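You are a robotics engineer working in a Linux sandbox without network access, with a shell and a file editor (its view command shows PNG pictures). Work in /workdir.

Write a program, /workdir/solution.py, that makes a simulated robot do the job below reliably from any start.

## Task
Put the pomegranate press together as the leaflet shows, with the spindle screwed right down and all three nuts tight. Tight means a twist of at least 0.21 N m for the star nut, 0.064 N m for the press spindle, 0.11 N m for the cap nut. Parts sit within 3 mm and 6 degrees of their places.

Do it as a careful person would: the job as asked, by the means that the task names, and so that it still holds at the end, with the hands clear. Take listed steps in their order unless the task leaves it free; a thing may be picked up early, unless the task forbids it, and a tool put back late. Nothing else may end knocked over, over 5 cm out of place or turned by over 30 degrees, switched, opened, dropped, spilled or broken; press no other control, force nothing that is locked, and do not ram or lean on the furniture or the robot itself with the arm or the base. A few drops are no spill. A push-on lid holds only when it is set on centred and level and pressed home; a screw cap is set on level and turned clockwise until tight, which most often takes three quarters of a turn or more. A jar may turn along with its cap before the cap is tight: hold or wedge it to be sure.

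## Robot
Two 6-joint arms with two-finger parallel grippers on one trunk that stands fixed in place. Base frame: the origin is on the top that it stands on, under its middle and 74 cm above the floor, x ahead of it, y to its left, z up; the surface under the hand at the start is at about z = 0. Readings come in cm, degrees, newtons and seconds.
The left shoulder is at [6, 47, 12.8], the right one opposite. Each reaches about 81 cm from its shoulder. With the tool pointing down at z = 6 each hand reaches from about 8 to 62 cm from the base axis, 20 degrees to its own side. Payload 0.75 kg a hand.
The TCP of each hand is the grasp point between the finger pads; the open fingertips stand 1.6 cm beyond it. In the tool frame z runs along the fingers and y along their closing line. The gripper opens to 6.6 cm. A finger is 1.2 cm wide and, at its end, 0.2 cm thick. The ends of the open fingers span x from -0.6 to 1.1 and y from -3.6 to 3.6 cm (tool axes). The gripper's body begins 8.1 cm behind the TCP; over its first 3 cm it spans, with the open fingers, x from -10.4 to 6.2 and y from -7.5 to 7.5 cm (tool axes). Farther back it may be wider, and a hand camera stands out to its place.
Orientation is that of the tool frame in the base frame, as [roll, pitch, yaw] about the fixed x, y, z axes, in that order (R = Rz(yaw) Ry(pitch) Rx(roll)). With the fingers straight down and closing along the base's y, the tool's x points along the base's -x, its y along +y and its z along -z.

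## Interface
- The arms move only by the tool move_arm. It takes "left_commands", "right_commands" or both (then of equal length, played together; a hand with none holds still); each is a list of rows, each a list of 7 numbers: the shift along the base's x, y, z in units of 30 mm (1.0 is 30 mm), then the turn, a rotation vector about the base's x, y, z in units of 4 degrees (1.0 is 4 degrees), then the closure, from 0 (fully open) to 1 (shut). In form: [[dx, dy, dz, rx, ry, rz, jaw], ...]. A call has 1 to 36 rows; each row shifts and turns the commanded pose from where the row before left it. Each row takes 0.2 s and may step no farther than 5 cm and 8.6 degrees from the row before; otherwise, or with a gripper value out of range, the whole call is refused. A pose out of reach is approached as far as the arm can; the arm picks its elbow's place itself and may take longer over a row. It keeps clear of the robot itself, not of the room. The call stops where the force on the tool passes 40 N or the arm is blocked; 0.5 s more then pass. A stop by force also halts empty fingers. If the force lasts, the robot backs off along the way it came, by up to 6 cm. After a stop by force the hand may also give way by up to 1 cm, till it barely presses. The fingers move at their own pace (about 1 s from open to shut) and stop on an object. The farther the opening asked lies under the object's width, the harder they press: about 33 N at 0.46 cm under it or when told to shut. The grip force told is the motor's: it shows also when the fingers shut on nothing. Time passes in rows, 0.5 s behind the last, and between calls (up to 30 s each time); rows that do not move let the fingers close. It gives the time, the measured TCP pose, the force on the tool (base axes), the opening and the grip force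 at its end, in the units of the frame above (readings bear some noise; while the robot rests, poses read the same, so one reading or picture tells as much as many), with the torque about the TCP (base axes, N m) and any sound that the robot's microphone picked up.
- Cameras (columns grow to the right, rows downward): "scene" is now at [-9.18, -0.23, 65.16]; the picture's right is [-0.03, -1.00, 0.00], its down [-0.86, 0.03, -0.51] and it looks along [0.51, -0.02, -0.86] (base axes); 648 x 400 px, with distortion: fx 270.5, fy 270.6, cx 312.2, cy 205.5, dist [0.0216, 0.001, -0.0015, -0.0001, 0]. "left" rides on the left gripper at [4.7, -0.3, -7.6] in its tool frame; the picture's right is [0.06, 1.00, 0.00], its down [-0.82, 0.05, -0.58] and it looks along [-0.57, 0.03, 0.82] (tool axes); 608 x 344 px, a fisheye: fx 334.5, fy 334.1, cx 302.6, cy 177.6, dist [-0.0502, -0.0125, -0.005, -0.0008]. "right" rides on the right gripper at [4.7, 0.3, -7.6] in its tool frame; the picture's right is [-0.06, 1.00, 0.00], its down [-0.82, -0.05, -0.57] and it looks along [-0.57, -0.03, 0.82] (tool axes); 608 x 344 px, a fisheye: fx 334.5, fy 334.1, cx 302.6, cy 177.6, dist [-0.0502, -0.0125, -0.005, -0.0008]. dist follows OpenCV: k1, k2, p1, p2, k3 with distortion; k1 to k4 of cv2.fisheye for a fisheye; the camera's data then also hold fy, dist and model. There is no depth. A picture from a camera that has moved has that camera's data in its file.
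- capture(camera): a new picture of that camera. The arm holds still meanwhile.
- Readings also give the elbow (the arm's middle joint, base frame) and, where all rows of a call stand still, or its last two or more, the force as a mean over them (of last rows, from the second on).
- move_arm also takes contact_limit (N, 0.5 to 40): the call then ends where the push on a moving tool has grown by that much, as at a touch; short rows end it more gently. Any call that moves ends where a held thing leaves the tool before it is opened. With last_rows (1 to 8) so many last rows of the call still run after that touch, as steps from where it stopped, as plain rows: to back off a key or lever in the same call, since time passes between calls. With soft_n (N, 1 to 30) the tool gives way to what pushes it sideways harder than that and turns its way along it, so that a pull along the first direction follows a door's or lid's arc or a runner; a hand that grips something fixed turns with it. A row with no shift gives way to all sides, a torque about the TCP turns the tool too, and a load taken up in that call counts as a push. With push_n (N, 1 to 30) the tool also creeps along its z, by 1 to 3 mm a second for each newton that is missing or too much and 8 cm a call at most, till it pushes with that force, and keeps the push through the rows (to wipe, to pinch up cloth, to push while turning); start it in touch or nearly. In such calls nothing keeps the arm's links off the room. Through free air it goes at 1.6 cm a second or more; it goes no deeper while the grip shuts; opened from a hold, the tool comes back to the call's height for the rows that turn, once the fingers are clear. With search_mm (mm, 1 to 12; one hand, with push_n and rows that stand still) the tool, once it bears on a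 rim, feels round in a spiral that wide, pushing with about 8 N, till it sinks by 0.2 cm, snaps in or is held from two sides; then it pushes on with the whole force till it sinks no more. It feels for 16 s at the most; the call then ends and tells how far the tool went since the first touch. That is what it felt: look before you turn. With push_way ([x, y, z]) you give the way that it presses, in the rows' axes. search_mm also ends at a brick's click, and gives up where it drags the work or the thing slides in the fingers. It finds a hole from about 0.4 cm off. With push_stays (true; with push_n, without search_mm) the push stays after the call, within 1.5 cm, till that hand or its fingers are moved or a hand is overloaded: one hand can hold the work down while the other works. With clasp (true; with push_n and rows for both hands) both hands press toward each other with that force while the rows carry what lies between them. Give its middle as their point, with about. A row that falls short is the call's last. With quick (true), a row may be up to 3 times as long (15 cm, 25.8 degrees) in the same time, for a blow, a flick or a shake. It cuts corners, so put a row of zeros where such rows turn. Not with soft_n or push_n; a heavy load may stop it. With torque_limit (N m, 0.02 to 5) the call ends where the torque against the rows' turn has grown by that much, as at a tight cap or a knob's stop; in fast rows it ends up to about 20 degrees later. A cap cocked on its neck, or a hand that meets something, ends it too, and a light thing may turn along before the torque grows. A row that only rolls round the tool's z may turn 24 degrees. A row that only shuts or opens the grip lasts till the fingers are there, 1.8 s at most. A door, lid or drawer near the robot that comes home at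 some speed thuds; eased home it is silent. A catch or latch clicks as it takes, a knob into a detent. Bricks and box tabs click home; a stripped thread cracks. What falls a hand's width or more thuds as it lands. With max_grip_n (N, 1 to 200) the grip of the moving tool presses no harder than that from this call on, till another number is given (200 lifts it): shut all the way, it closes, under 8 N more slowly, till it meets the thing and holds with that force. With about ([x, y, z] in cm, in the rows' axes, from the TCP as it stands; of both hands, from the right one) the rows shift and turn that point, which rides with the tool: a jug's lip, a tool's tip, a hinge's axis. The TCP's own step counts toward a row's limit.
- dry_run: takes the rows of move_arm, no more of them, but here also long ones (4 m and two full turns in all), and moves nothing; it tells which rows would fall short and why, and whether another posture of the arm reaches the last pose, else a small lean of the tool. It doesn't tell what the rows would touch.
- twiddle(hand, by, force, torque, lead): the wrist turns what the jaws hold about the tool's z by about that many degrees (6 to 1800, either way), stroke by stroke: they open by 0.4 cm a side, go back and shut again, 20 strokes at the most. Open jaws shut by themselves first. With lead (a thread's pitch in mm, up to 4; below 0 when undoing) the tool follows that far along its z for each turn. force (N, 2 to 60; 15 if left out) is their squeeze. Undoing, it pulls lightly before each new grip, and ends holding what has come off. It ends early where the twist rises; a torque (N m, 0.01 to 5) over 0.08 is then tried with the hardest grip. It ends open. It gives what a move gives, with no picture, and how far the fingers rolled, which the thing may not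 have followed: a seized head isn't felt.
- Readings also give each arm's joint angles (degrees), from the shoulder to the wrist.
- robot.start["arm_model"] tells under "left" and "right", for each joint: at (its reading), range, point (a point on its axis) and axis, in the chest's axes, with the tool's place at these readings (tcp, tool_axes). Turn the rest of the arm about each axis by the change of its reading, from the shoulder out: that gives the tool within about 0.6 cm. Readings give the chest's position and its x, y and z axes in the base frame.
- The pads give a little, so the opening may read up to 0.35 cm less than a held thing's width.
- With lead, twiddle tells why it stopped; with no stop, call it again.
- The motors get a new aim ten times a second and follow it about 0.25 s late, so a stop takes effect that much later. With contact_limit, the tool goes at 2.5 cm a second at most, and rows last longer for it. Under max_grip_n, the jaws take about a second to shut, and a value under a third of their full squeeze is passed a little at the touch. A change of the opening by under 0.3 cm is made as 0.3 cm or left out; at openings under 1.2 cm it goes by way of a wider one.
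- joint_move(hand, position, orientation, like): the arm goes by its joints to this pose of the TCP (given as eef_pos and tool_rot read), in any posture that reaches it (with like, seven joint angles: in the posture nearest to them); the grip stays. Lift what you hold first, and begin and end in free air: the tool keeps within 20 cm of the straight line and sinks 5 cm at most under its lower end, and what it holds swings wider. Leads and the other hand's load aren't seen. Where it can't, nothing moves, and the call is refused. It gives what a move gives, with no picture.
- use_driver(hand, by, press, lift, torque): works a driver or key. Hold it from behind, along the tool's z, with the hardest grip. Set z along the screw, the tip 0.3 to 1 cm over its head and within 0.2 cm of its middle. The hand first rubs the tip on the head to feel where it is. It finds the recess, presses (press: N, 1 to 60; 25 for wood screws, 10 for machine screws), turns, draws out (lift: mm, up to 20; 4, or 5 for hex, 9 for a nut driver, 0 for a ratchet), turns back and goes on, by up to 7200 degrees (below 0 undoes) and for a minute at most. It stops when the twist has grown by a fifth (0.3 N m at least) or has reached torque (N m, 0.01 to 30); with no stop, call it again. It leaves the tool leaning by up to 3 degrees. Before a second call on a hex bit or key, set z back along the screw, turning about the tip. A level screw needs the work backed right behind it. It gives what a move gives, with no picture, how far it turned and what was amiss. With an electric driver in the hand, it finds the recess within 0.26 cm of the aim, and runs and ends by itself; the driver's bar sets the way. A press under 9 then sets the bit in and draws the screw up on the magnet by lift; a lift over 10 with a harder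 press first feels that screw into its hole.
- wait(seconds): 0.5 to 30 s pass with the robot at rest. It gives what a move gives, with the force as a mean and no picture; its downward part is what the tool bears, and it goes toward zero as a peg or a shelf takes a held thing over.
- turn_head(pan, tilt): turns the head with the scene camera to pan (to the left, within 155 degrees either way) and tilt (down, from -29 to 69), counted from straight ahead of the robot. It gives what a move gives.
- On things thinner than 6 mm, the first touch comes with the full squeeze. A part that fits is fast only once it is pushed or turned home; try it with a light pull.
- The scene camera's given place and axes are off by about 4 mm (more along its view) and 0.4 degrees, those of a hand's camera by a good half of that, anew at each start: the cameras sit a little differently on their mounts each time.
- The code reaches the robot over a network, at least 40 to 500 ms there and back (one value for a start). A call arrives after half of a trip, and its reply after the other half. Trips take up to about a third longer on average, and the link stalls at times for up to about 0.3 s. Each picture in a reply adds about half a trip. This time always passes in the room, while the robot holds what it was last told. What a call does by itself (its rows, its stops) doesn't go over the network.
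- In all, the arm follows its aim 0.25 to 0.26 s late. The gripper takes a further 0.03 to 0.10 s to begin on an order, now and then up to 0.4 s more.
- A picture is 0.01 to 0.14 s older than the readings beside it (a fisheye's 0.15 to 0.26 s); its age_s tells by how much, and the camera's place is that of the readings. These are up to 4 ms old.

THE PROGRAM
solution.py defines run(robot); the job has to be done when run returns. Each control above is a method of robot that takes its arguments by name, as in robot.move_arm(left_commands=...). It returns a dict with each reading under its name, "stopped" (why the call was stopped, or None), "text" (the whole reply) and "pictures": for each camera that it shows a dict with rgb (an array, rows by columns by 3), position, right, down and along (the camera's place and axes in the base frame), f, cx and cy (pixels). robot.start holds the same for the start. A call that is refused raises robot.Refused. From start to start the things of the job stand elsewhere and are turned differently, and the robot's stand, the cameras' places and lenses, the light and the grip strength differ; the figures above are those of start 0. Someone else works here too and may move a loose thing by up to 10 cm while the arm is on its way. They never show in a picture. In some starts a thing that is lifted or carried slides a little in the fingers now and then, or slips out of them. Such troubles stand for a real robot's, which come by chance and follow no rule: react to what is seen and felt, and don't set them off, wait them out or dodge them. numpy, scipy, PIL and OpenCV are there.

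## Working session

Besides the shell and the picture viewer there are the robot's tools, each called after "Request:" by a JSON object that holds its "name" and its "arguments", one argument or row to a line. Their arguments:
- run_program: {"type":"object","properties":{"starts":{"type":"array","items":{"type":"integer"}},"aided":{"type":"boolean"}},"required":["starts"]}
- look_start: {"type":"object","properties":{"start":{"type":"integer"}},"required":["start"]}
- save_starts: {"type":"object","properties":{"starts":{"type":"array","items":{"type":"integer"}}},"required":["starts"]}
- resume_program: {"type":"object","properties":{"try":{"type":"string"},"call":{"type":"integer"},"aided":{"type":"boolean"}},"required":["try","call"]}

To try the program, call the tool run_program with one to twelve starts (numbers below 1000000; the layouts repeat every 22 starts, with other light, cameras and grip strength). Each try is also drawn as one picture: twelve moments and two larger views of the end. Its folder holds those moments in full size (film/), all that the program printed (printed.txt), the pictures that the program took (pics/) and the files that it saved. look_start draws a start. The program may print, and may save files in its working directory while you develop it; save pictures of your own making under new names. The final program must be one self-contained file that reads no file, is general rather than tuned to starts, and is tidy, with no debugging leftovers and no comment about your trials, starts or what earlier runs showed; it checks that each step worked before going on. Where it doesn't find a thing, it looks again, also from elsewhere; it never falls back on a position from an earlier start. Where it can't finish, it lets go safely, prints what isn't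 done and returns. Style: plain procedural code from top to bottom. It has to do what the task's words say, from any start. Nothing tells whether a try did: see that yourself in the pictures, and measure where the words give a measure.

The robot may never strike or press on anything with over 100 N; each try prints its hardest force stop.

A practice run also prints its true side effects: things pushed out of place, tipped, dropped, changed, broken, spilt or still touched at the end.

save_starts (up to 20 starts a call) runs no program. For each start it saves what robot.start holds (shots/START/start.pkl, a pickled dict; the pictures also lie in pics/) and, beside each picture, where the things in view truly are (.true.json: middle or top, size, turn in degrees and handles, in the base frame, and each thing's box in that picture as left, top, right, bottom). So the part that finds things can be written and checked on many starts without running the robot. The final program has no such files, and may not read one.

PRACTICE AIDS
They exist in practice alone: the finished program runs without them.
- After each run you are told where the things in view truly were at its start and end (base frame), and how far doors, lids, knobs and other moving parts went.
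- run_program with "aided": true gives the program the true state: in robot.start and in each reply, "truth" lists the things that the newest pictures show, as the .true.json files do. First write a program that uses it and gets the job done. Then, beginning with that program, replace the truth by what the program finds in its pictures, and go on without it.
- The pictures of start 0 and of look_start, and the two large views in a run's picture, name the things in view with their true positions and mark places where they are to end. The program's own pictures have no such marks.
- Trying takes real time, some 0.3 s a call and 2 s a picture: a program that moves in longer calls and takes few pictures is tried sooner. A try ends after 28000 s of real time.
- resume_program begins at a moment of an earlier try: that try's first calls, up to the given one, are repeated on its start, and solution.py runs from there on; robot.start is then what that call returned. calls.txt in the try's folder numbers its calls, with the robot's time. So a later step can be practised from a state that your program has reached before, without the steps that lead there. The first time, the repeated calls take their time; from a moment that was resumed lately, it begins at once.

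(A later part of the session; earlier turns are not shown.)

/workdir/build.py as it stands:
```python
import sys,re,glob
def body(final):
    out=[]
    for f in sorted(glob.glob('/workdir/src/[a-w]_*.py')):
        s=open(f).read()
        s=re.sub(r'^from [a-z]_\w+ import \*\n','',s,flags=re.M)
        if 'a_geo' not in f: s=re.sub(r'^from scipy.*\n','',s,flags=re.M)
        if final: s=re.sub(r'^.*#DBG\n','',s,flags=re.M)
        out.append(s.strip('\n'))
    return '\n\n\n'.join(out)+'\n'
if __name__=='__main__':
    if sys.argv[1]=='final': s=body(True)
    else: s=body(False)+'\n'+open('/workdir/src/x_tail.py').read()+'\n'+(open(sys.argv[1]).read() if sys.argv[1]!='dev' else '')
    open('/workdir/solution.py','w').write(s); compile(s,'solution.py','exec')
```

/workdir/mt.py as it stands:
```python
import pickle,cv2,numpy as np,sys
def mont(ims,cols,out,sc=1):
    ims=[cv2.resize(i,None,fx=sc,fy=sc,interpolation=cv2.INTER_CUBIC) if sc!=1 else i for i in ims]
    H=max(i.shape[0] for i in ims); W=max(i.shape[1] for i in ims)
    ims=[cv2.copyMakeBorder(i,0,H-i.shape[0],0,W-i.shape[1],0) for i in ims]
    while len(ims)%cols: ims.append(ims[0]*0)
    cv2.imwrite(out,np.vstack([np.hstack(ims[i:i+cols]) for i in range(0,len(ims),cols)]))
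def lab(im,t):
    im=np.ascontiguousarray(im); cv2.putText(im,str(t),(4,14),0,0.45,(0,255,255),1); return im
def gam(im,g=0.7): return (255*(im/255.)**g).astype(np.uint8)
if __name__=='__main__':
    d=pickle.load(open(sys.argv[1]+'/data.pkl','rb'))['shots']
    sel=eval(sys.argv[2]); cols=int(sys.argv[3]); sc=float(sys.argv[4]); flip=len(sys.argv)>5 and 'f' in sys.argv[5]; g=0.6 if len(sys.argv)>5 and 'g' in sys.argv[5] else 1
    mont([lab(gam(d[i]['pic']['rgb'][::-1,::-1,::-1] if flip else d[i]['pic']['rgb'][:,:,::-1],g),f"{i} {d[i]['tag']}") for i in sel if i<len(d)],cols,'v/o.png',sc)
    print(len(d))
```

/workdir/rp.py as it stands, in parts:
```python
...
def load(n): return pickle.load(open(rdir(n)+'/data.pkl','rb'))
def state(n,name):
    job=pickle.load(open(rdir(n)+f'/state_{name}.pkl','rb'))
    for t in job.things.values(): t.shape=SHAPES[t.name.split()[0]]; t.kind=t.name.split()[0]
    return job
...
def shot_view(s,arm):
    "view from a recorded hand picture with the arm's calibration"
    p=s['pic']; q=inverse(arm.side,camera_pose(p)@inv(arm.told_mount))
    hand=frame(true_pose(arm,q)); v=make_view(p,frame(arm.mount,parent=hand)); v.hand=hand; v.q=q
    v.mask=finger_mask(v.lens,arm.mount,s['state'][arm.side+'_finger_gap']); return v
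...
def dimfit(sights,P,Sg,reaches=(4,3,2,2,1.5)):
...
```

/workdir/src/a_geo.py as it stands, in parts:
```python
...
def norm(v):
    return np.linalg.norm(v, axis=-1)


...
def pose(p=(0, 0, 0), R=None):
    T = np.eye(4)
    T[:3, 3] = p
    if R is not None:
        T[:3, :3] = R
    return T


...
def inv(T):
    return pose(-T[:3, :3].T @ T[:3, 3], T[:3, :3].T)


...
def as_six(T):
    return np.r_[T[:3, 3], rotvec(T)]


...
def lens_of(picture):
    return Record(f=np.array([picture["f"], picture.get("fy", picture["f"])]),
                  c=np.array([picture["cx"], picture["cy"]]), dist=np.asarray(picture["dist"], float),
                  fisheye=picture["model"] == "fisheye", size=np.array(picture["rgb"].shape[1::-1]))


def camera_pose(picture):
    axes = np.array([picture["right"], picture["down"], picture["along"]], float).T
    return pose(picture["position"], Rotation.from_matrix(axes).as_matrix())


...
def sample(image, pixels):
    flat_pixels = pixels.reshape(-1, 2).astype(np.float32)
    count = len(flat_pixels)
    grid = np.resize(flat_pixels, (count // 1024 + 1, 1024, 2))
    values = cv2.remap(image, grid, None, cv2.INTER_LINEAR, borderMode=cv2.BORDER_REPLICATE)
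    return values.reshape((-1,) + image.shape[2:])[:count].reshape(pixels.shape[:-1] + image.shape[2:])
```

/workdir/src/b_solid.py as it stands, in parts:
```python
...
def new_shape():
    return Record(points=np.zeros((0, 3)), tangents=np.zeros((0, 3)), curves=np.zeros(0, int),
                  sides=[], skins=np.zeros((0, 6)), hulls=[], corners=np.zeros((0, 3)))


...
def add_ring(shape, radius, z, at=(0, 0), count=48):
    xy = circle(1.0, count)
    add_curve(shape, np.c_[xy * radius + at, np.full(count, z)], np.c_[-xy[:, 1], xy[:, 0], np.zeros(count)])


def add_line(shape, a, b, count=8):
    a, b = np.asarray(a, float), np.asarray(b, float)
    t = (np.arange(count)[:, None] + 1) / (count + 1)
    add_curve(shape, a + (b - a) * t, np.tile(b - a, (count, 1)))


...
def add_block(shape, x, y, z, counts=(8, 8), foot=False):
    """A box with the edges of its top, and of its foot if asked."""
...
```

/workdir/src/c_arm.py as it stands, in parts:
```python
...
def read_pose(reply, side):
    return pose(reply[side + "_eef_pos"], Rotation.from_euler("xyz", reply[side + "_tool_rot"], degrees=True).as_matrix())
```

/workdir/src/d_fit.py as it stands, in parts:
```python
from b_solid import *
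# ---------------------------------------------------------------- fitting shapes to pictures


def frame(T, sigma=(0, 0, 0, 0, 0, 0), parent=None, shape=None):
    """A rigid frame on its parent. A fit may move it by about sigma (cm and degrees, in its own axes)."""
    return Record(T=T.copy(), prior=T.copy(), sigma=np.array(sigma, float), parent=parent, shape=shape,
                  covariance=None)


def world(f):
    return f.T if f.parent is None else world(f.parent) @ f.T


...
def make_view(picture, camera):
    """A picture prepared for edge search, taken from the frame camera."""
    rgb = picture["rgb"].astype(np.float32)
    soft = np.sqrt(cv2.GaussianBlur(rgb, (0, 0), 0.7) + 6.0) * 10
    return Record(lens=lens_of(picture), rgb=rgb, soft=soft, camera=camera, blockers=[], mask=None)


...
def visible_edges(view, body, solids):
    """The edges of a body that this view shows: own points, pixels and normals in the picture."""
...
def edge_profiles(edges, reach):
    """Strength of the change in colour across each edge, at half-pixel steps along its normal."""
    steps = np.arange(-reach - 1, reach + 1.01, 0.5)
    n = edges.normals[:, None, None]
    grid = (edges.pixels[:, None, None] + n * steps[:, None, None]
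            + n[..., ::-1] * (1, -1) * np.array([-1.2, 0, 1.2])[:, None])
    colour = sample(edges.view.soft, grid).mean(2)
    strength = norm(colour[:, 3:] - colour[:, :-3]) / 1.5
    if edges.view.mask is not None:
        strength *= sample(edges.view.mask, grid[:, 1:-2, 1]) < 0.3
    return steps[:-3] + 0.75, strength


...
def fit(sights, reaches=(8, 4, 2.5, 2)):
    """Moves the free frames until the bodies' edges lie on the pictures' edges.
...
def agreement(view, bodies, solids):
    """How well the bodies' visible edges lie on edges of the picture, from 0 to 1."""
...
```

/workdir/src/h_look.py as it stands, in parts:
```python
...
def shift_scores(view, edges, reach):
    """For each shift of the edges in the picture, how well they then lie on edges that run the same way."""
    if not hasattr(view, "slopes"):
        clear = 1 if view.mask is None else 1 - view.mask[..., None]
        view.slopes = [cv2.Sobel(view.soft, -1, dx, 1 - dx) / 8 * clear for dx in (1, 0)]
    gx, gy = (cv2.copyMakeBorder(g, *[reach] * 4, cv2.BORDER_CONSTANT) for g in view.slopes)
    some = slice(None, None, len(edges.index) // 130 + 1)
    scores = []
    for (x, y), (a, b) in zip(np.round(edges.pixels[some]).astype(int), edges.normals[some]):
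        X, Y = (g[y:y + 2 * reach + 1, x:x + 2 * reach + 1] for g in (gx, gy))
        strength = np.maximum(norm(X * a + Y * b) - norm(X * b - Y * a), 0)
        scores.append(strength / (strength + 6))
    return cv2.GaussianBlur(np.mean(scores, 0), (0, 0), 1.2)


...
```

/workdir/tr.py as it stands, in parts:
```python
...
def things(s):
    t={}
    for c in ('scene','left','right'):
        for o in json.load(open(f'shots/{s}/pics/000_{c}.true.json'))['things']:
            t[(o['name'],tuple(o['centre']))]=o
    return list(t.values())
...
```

View /workdir/v/o.png

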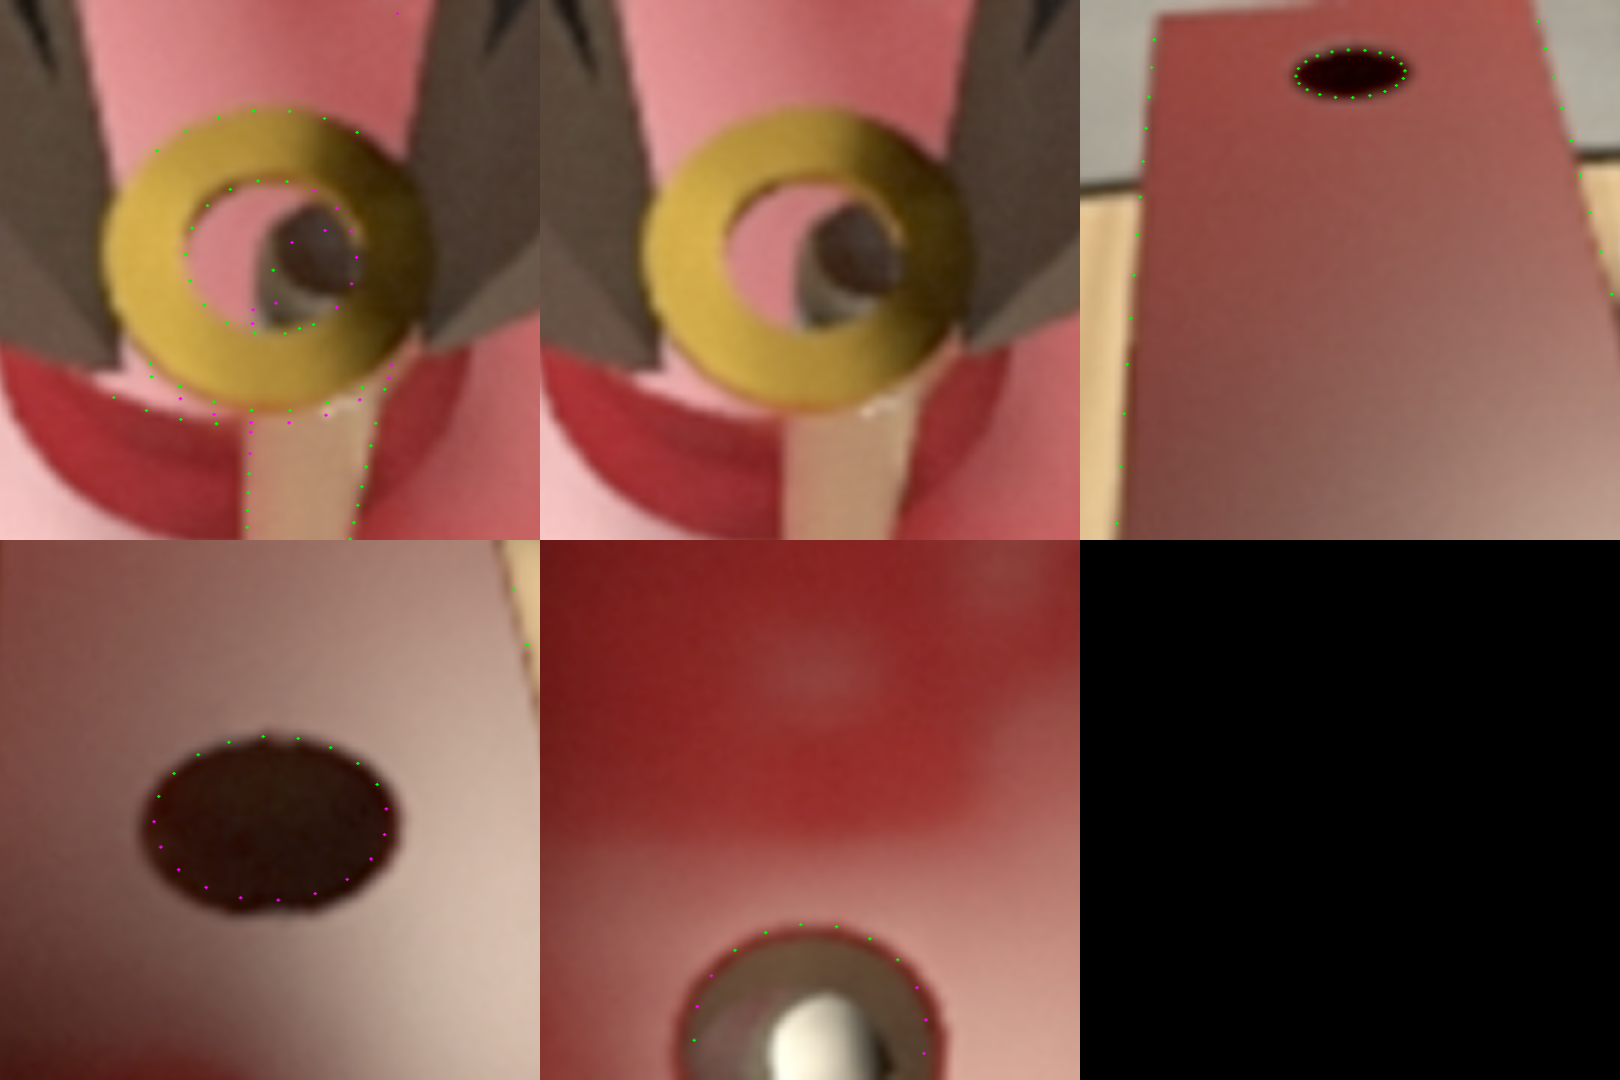

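```bash
cd /workdir && cat > t1.py <<'E'
from rp import *
import rp
G=[1.]
def edge_profiles(edges, reach):
    steps = np.arange(-reach - 1, reach + 1.01, 0.5)
    n = edges.normals[:, None, None]
    grid = (edges.pixels[:, None, None] + n * steps[:, None, None] + n[..., ::-1] * (1, -1) * np.array([-1.2, 0, 1.2])[:, None])
    v=edges.view
    if getattr(v,'g',None)!=G[0]: v.g=G[0]; v.lin=cv2.GaussianBlur((v.rgb+3)**G[0],(0,0),.7)
    colour = sample(v.lin, grid).mean(2); m=colour.mean(1,keepdims=True)
    colour=colour/G[0]*m**(0.5/G[0]-1)*5
    strength = norm(colour[:, 3:] - colour[:, :-3]) / 1.5
    if edges.view.mask is not None: strength *= sample(edges.view.mask, grid[:, 1:-2, 1]) < 0.3
    return steps[:-3] + 0.75, strength
old=rp.edge_profiles
def bar(P):
    g=Record(**P); s=new_shape(); add_block(s,(-8.2,8.2),(-g.w,g.w),(0,1.8),(30,6),True)
    for x,r in((-6.8,g.rh),(0,g.rm),(6.8,g.rh)): add_ring(s,r,1.8,(x,0),28)
    return s
for st,name,mk,P0 in((4,'bar',bar,dict(w=1.6,rh=.46,rm=.66)),):
  job=state((15,st),'cal'); d=load((15,st)); R=job.arms['right']
  S=[s for s in d['shots'] if s['cam']=='right'][3:12]
  for g in (None,1,1.5,2.2):
    rp.edge_profiles=old if g is None else edge_profiles; G[0]=g; print('gamma',g)
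    for s in S:
        v=shot_view(s,R); b=frame(job.things[name].T,(1,1,.1,.3,.3,2),shape=mk(P0)); b.make=mk
        if len(visible_edges(v,b,[b]).index)<60: continue
        fit([(v,[b],[])],(10,5,3)); print(round(norm((world(v.camera)-b.T)[:3,3])),round(agreement(v,[b],[]),2),end=' ')
        dimfit([(v,[b],[])],dict(P0),{k:.1 for k in P0},(3,2,2))
E
python t1.py
```

```text
gamma None
49 0.44 {'w': '1.543~0.029', 'rh': '0.476~0.050', 'rm': '0.678~0.060'}
33 0.51 {'w': '1.519~0.035', 'rh': '0.385~0.055', 'rm': '0.542~0.025'}
40 0.49 {'w': '1.585~0.021', 'rh': '0.364~0.019', 'rm': '0.557~0.022'}
43 0.52 {'w': '1.564~0.038', 'rh': '0.361~0.028', 'rm': '0.609~0.066'}
22 0.51 {'w': '1.606~0.012', 'rh': '0.453~0.011', 'rm': '0.637~0.012'}
12 0.52 {'w': '1.600~0.008', 'rh': '0.432~0.013', 'rm': '0.661~0.008'}
gamma 1
49 0.47 {'w': '1.572~0.028', 'rh': '0.483~0.050', 'rm': '0.686~0.060'}
33 0.58 {'w': '1.556~0.033', 'rh': '0.405~0.052', 'rm': '0.582~0.024'}
40 0.61 {'w': '1.582~0.020', 'rh': '0.415~0.019', 'rm': '0.612~0.022'}
43 0.58 {'w': '1.573~0.035', 'rh': '0.393~0.028', 'rm': '0.618~0.062'}
22 0.54 {'w': '1.614~0.011', 'rh': '0.465~0.010', 'rm': '0.659~0.012'}
12 0.54 {'w': '1.603~0.008', 'rh': '0.448~0.013', 'rm': '0.670~0.008'}
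gamma 1.5
48 0.46 {'w': '1.589~0.028', 'rh': '0.488~0.050', 'rm': '0.692~0.061'}
33 0.61 {'w': '1.579~0.032', 'rh': '0.421~0.052', 'rm': '0.607~0.025'}
40 0.64 {'w': '1.582~0.019', 'rh': '0.449~0.020', 'rm': '0.646~0.022'}
43 0.6 {'w': '1.584~0.034', 'rh': '0.418~0.028', 'rm': '0.633~0.061'}
22 0.52 {'w': '1.620~0.011', 'rh': '0.477~0.009', 'rm': '0.675~0.012'}
12 0.52 {'w': '1.606~0.008', 'rh': '0.461~0.012', 'rm': '0.676~0.008'}
gamma 2.2
48 0.45 {'w': '1.610~0.028', 'rh': '0.493~0.051', 'rm': '0.703~0.062'}
33 0.63 {'w': '1.599~0.032', 'rh': '0.440~0.053', 'rm': '0.632~0.025'}
39 0.61 {'w': '1.587~0.020', 'rh': '0.477~0.020', 'rm': '0.675~0.023'}
43 0.59 {'w': '1.598~0.034', 'rh': '0.443~0.029', 'rm': '0.646~0.062'}
22 0.47 {'w': '1.626~0.011', 'rh': '0.492~0.009', 'rm': '0.691~0.013'}
12 0.49 {'w': '1.609~0.008', 'rh': '0.474~0.012', 'rm': '0.683~0.008'}
```

```bash
cd /workdir && sed -n 70,140p t_parts.py; echo -----; cat t_p2.py; echo ----; cat t_fing.py; sed -n 1,40p src/x_cal.py
```

```text
    add_lathe(s,[(g.r0,0),(g.r0,g.h),(0,g.h)]); add_loop(s,o,g.h); add_loop(s,o,0)
    c=[(g.q,g.q,g.h),(-g.q,g.q,g.h),(-g.q,-g.q,g.h),(g.q,-g.q,g.h)]
    for a,b in zip(c,c[1:]+c[:1]): add_line(s,a,b,5)
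    return s
def spindle(P):
    g=Record(**P); s=new_shape()
    add_lathe(s,[(0,0),(g.rt,0),(g.r1,.6),(g.r1,g.z1),(g.rh,g.z1),(g.rh,g.z2),(g.r3,g.z2),(g.r3,g.h),(0,g.h)])
    add_ring(s,g.rt,0,count=10); add_side(s,g.r1,.8,g.r1,g.z1,count=10); add_ring(s,g.rh,g.z1,count=32); add_ring(s,g.rh,g.z2,count=32); add_side(s,g.rh,g.z1,g.rh,g.z2,count=8)
    add_side(s,g.r3,g.z3,g.r3,g.h-.2,count=4); add_ring(s,g.r4,g.h,count=8)
    add_block(s,(-g.q,g.q),(-g.q,g.q),(g.z2,g.z3),(3,3))
    for a in(-1,1):
        for b in(-1,1): add_line(s,(a*g.q,b*g.q,g.z2),(a*g.q,b*g.q,g.z3),5)
    return s
PAR=dict(
 cupm=dict(r0=2.4,ro=2.4,ri=2.15,rf=2.15,zf=.3,h=4,z0=0.05),
 catcher=dict(rb=1.9,zu=1.8,ro=2.7,ri=1.8,rf=1.7,zf=.2,h=2),
 pan=dict(ro=4.5,ri=4.25,rf=4.25,h=1.6,zf=.3,rp=.3,rt=.22,zp=1.3,L=8.2,w=1.35,ze=.3,rh=.5,X=6.85,si=.55,so=.75,S=8,zs=1.),
 disc=dict(ro=2.75,rt=2.7,zc=1.1,h=1.2,rh=.4),
 basket=dict(r0=3.1,ro=3.1,ri=2.85,rf=2.85,h=5.5),
 plunger=dict(ro=2.7,zf=.6,rs=.8,h=5.8),
 bar=dict(L=8.2,w=1.6,h=1.8,X=6.85,rh=.5,rm=.65),
 rack=dict(x0=-13,x1=11.5,w=3,h=.8,so=1.3,si=.65,sz=3,w1=5.3,w2=9.9,rw=.35,rl=2.4,rz=1.6,tr=.8,ti=.48,th=9.1,wr=.8,wi=.45,wh=.2),
 star=dict(r0=1.3,r1=1.6,rb=.9,z0=.6,z1=1.5,h=1.8),
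 cap=dict(r=1.1,z1=1.2,r2=.6,z2=1.65,h=1.8),
 grip=dict(r0=2.7,r1=2.87,h=1.2,q=.42),
 spindle=dict(rt=.3,r1=.58,z1=3.6,rh=1.3,z2=5.8,q=.38,z3=7.1,r3=.3,r4=.2,h=8.2))
def arm_fit(side,recs,show=True):
    from scipy.optimize import least_squares
    arm=Record(side=side,errors=np.zeros(12))
    def res(x):
        arm.errors=x
        return np.concatenate([as_six(inv(O)@A.true_pose(arm,q)@inv(H)@O)*w for q,H,O,w in recs]+[x/np.r_[[1,1,1,2,3,4],[1]*6]])
    r=least_squares(res,np.zeros(12),loss='soft_l1'); arm.errors=r.x
    if show: print(side,r.x,np.abs(r.fun[:-12]).reshape(-1,6).mean(0))
    return arm
-----
from t_parts import *
import t_parts as TP, os
S=shots('006_start0'); M,err=pickle.load(open('v/cal6.pkl','rb'))
arms={'right':Record(side='right',errors=err),'left':Record(side='left',errors=np.zeros(12))}
def hv(s,sig):
    h=s['cam']; return hand_view(s,M,sig,A.true_pose(arms[h],A.inverse(h,read_pose(s))))
def body(f,T,sig=(.05,.05,0,0,0,1),parent=None,P=None):
    b=frame(T,sig,parent); b.make=f; b.shape=f(P or PAR[f.__name__]); return b
which=sys.argv[1]
sig=(.15,.15,.15,.4,.4,.4); fixed=[]; R=12; others=[]
if which=='cupm': B=[body(cupm,flat(42.8,-11.2))]; idx=[23,24,25,13,17,18,62]; fixed=['h','z0']
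if which=='catcher': B=[body(catcher,flat(11.7,-17.1))]; idx=range(26,31); fixed=['h','zu']
if which=='disc': B=[body(disc,flat(12.8,-6.9))]; idx=[30,31,28,14,16]; fixed=['h','zc']
if which=='bar': B=[body(bar,flat(44,-52,0,-2))]; idx=list(range(44,50))+[50,52,58,68,69,70]; fixed=['L']
if which=='star': B=[body(star,flat(40.6,-18.2,0,133)),body(star,flat(35.2,-32.5,0,90))]; idx=list(range(62,68))+[32,38,42,52,71]; fixed=['h']
if which=='cap': B=[body(cap,flat(31.1,-43.6))]; idx=list(range(74,79))+[50,54,60]; fixed=['h','r2','z2']
if which=='grip': B=[body(grip,flat(21.9,-46.6,0,-102))]; idx=[74,77,38,13,16]; fixed=['h']
if which=='spindle': B=[body(spindle,flat(45.8,-38.2,1.3,1)@pose(R=rot((90,0,0)))@pose((0,0,-4.1))@spin(float(sys.argv[2])),(.2,.2,.2,2,2,10))]; idx=list(range(68,74))+[52,54,60]; fixed=['h']
if which=='rack':
    r=body(rack,flat(41.5,-35,0,-90),(.3,.05,0,0,0,.5)); P=PAR['rack']
    B=[r]+[body(tube,pose((x,0,.8)),(.05,.02,0,0,0,0),r,P) for x in(-10.5,-5.5)]+[body(washer,pose((x,0,1.6)),(.05,.02,0,0,0,0),r,P) for x in(5.3,9.9)]; idx=list(range(32,44))+list(range(50,62))+[64,66,69,70,71,72,73]; fixed=['th','wh']
if which=='pan': B=[body(pan,flat(37.4,13.6,0,110)@pose((0,1.75,0)))]; idx=range(0,5); fixed=['L','h']; sig=(1,1,1,3,3,3); R=40
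if which=='basket': B=[body(basket,flat(17.8,7.4))]; idx=range(6,10); fixed=['h']; sig=(1,1,1,3,3,3); R=40
if which=='plunger': B=[body(plunger,flat(20.3,29.2))]; idx=[11,12]; fixed=['h']; sig=(1,1,1,3,3,3); R=40
P=PAR[which]
V=[hv(S[i],sig) for i in idx]
for v in V:
    coarse(v,B[0],B[1:],R)
    if R>20:
        sg=B[0].sigma; B[0].sigma=sg*0; fit([(v,B,[])],(10,6,4)); B[0].sigma=sg; print(as_six(inv(v.hand.prior)@v.hand.T))
calib([(v,B,[]) for v in V],P,{k:(.15 if k not in('x0','x1','w','S','rl') else .6) for k in P if k not in fixed},(8,6,4,3,2,2,1.5))
for b in B: print(as_six(b.T))
print([round(agreement(v,B[0],B[1:])[0],2) for v in V])
ims=[overlay(v,B,sc=3 if which not in('rack','bar','pan') else 2,crop=True,pad=12) for v in V]
if which=='star': ims=[overlay(v,[B[0 if k<2 else 1]],sc=4,crop=True,pad=12) for k,v in enumerate(V[:6])]
if which=='rack': ims=ims[::5]
ims=[i for i in ims if i.shape[1]<1000 or which in('rack','bar','pan')][:6]
mont([i[::-1,::-1].copy() for i in ims],6 if ims[0].shape[1]<350 else 3 if ims[0].shape[1]<700 else 2,f'v/{which}.png')
----
import sys; sys.path.insert(0,'src')
from x_cal import *
from functools import partial
def finger(P,s):
    sh=new_shape()
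    A=(P['ax'],s*P['ay'],P['az']); B=(P['bx'],s*P['by'],P['bz'])
    add_line(sh,A,B,6)
    add_line(sh,B,(P['ix'],s*P['iy'],-5.0),24)
    add_line(sh,(P['ox0'],s*P['oy0'],1.5),(P['ox'],s*P['oy'],-2.5),20)
    add_line(sh,(P['kx'],s*1.6,P['kz']),(P['kx'],s*2.5,P['kz']),5)
    return sh
P=dict(ax=.6,ay=0,az=1.6,bx=-.6,by=0,bz=1.6,ix=-1.9,iy=0.0,ox0=.65,oy0=.2,ox=1.6,oy=1.6,kx=2.4,kz=-3.8)
mk={s:partial(finger,s=s) for s in(-1,1)}
sights=[]
def add(p,T,gap,cam=None):
    M=inv(T)@camera_pose(p)
    cam=cam or frame(M,(.2,.2,.2,.2,.2,.2))
    bs=[]
    for s in(-1,1): b=frame(pose((0,s*gap/2,0))); b.make=mk[s]; b.shape=b.make(P); bs.append(b)
    sights.append((make_view(p,cam),bs,[])); return cam
S=shots('007_start3'); cams={}
for s in S[:24]:
    g=s['state'][s['cam']+'_finger_gap']
    if g>1: cams[s['cam']]=add(s['pic'],read_pose(s),g,cams.get(s['cam']))
for k in range(20):
    d=pickle.load(open(f'shots/{k}/start.pkl','rb'))
    for h in('left','right'):
        c=add(d['pictures'][h],pose(d[h+'_eef_pos'],rpy(d[h+'_tool_rot'])),d[h+'_finger_gap'])
        if k<4: print(h,as_six(c.T))
mont([overlay(*sights[i][:2],sc=1) for i in (0,5,9,10,15,25)],3,'v/o1.png')
calib(sights,P,{k:1. for k in P},(30,20,12,8,4,2.5,2,2))
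D=np.array([as_six(inv(v.camera.prior)@v.camera.T) for v,_,_ in sights[20:]]); print(D[:8],D.std(0),D[::2].mean(0),D[1::2].mean(0))
mont([overlay(*sights[i][:2],sc=1,g=.5) for i in (0,5,9,10,15,25)],3)
from x_view import *
from x_kin import rpy
def calib(sights,P,S,reaches=(8,4,2.5,2,2,1.5),P0=None):
    "bodies with .make(P) get their dimensions fitted; S: name->sigma"
    free=[]
    for view,bodies,_ in sights:
        for f in chain(view.camera)+[g for b in bodies for g in chain(b)]:
            if f.sigma.any() and not any(f is g for g in free): free.append(f)
    names=list(S); P0=P0 or dict(P)
    sigma=np.r_[np.maximum(np.concatenate([f.sigma for f in free]+[[]]),1e-5),[S[n] for n in names]]
    allb={id(b):b for _,bs,o in sights for b in bs+o}.values()
    def rebuild():
        c={}
        for b in allb:
            if hasattr(b,'make'):
                if b.make not in c: c[b.make]=b.make(P)
                b.shape=c[b.make]
    rebuild()
    for reach in reaches:
        found=[visible_edges(v,b,bs+o) for v,bs,o in sights for b in bs]; found=[e for e in found if len(e.index)]
        alt={}
        for e in found:
            find_edges(e,reach); e.eye=apply(inv(world(e.body)),world(e.view.camera)[:3,3]); e.D=np.zeros((len(e.index),3,len(names)))
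            if hasattr(e.body,'make'):
                if e.body.make not in alt: alt[e.body.make]=[e.body.make({**P,n:P[n]+.01}) for n in names]
                for k,sh in enumerate(alt[e.body.make]): e.D[:,:,k]=(edges_seen_from(sh,e.eye)[0][e.index]-e.points)/.01
        for tol in reach*np.array([.7,.5,.4,.4]):
            H=np.diag(sigma**-2.); pull=H@np.r_[np.concatenate([as_six(inv(f.prior)@f.T) for f in free]+[[]]),[P[n]-P0[n] for n in names]]
            ws=[];es=[]
            for e in found:
                placed,err,w,g=edge_errors(e,tol); e.err=err; e.w=w
                J=np.c_[edge_jacobian(e,placed,g,free),np.einsum('ni,nik->nk',g@world(e.body)[:3,:3],e.D)]
                nz=np.flatnonzero(np.abs(J).sum(0)); J=J[:,nz]
                W=J.T*w/tol**2; H[np.ix_(nz,nz)]+=W@J; pull[nz]+=W@err; ws.append(w); es.append(err)
            st=np.linalg.solve(H,-pull)
            for f,s in zip(free,st[:6*len(free)].reshape(-1,6)): f.T=f.T@from_six(s)
            d=st[6*len(free):]
            for n,x in zip(names,d): P[n]+=x
            for e in found: e.points=e.points+e.D@d
        rebuild()
```

```bash
cd /workdir && python - <<'E'
s=open('src/d_fit.py').read()
s=s.replace('''    soft = np.sqrt(cv2.GaussianBlur(rgb, (0, 0), 0.7) + 6.0) * 10
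    return Record(lens=lens_of(picture), rgb=rgb, soft=soft, camera=camera, blockers=[], mask=None)''','''    light = cv2.GaussianBlur((rgb + 6) ** GAMMA, (0, 0), 0.7)
    return Record(lens=lens_of(picture), rgb=rgb, light=light, camera=camera, blockers=[], mask=None)''')
s=s.replace('''    colour = sample(edges.view.soft, grid).mean(2)
    strength = norm(colour[:, 3:] - colour[:, :-3]) / 1.5
''','''    light = sample(edges.view.light, grid).mean(2)
    level = cv2.GaussianBlur(light, (41, 1), 7)[:, 1:-2] if reach > 4 else light.mean(1, keepdims=True)
    strength = norm((light[:, 3:] - light[:, :-3]) * level ** (0.5 / GAMMA - 1)) * 3.3 / GAMMA
''')
s=s.replace("# ---------------------------------------------------------------- fitting shapes to pictures\n","# ---------------------------------------------------------------- fitting shapes to pictures\n\nGAMMA = 2.2\n")
open('src/d_fit.py','w').write(s)
s=open('src/h_look.py').read()
s=s.replace("view.slopes = [cv2.Sobel(view.soft, -1, dx, 1 - dx) / 8 * clear for dx in (1, 0)]","soft = 10 * view.light ** (0.5 / GAMMA)\n        view.slopes = [cv2.Sobel(soft, -1, dx, 1 - dx) / 8 * clear for dx in (1, 0)]")
open('src/h_look.py','w').write(s)
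E
cat > t1.py <<'E'
from rp import *
from functools import partial
def finger(P,s):
    sh=new_shape(); g=Record(**P)
    add_line(sh,(1.0,s*g.ay,g.az),(g.bx,s*g.by,g.bz),6); add_line(sh,(g.bx,s*g.by,g.bz),(g.ix,s*g.iy,-5.0),24)
    add_line(sh,(g.ox0,s*g.oy0,1.5),(g.ox,s*g.oy,-2.5),20); add_line(sh,(g.kx,s*1.6,g.kz),(g.kx,s*2.2,g.kz),4)
    return sh
P=dict(ay=0,az=1.62,bx=-.103,by=-.005,bz=1.663,ix=-2.523,iy=.664,ox0=.883,oy0=.3,ox=1.689,oy=2.011,kx=2.539,kz=-4.294)
mk={s:partial(finger,s=s) for s in(-1,1)}; sights=[]; cams=[]
def add(p,T,gap,cam=None):
    if cam is None: cam=frame(inv(T)@camera_pose(p),(.15,.15,.2,.25,.25,.25)); cams.append(cam)
    bs=[]
    for s in(-1,1): b=frame(pose((0,s*gap/2,0))); b.make=mk[s]; b.shape=b.make(P); bs.append(b)
    sights.append((make_view(p,cam),bs,[])); return cam
for r in (7,11,(15,4),(15,14),(15,17)):
    c={}
    for s in load(r)['shots'][:(24 if r==7 else 9)]:
        if s['cam']=='scene': continue
        g=s['state'][s['cam']+'_finger_gap']
        if g>1: c[s['cam']]=add(s['pic'],read_pose(s['state'],s['cam']),g,c.get(s['cam']))
n=len(cams)
for k in range(0,40):
    d=pickle.load(open(f'shots/{k}/start.pkl','rb'))
    for h in('left','right'): add(d['pictures'][h],read_pose(d,h),d[h+'_finger_gap'])
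for c in cams: fit([s for s in sights if s[0].camera is c],(25,14,8,4))
dimfit(sights,P,{k:.2 for k in P},(3,2,2,1.5))
D=np.array([as_six(inv(c.prior)@c.T) for c in cams]); print(D[:n],D[n:].std(0),D[n::2].mean(0),D[n+1::2].mean(0))
print(np.mean([agreement(*s) for s in sights]))
E
time python t1.py
```

```text
{'ay': '-0.009~0.005', 'az': '1.699~0.025', 'bx': '-0.133~0.019', 'by': '-0.020~0.003', 'bz': '1.686~0.022', 'ix': '-2.572~0.022', 'iy': '0.661~0.005', 'ox0': '0.881~0.019', 'oy0': '0.323~0.022', 'ox': '1.682~0.018', 'oy': '2.027~0.018', 'kx': '2.559~0.027', 'kz': '-4.332~0.037'}
[[-0.06  0.03 -0.06  0.13  0.11  0.22]
 [ 0.19 -0.01  0.06  0.11 -0.03  0.  ]
 [ 0.29  0.01  0.11  0.08 -0.04  0.01]
 [ 0.08 -0.15 -0.03 -0.08 -0.21  0.02]
 [ 0.44  0.31 -0.07 -0.05 -0.27  0.05]
 [-0.23 -0.05 -0.43 -0.05 -0.1   0.11]] [0.14 0.15 0.3  0.12 0.18 0.14] [-0.   -0.03  0.11 -0.01  0.21  0.03] [ 0.03  0.03 -0.1  -0.01 -0.08 -0.  ]
0.6573757836206937
real	0m6.485s
user	0m8.861s
sys	0m0.830s
```

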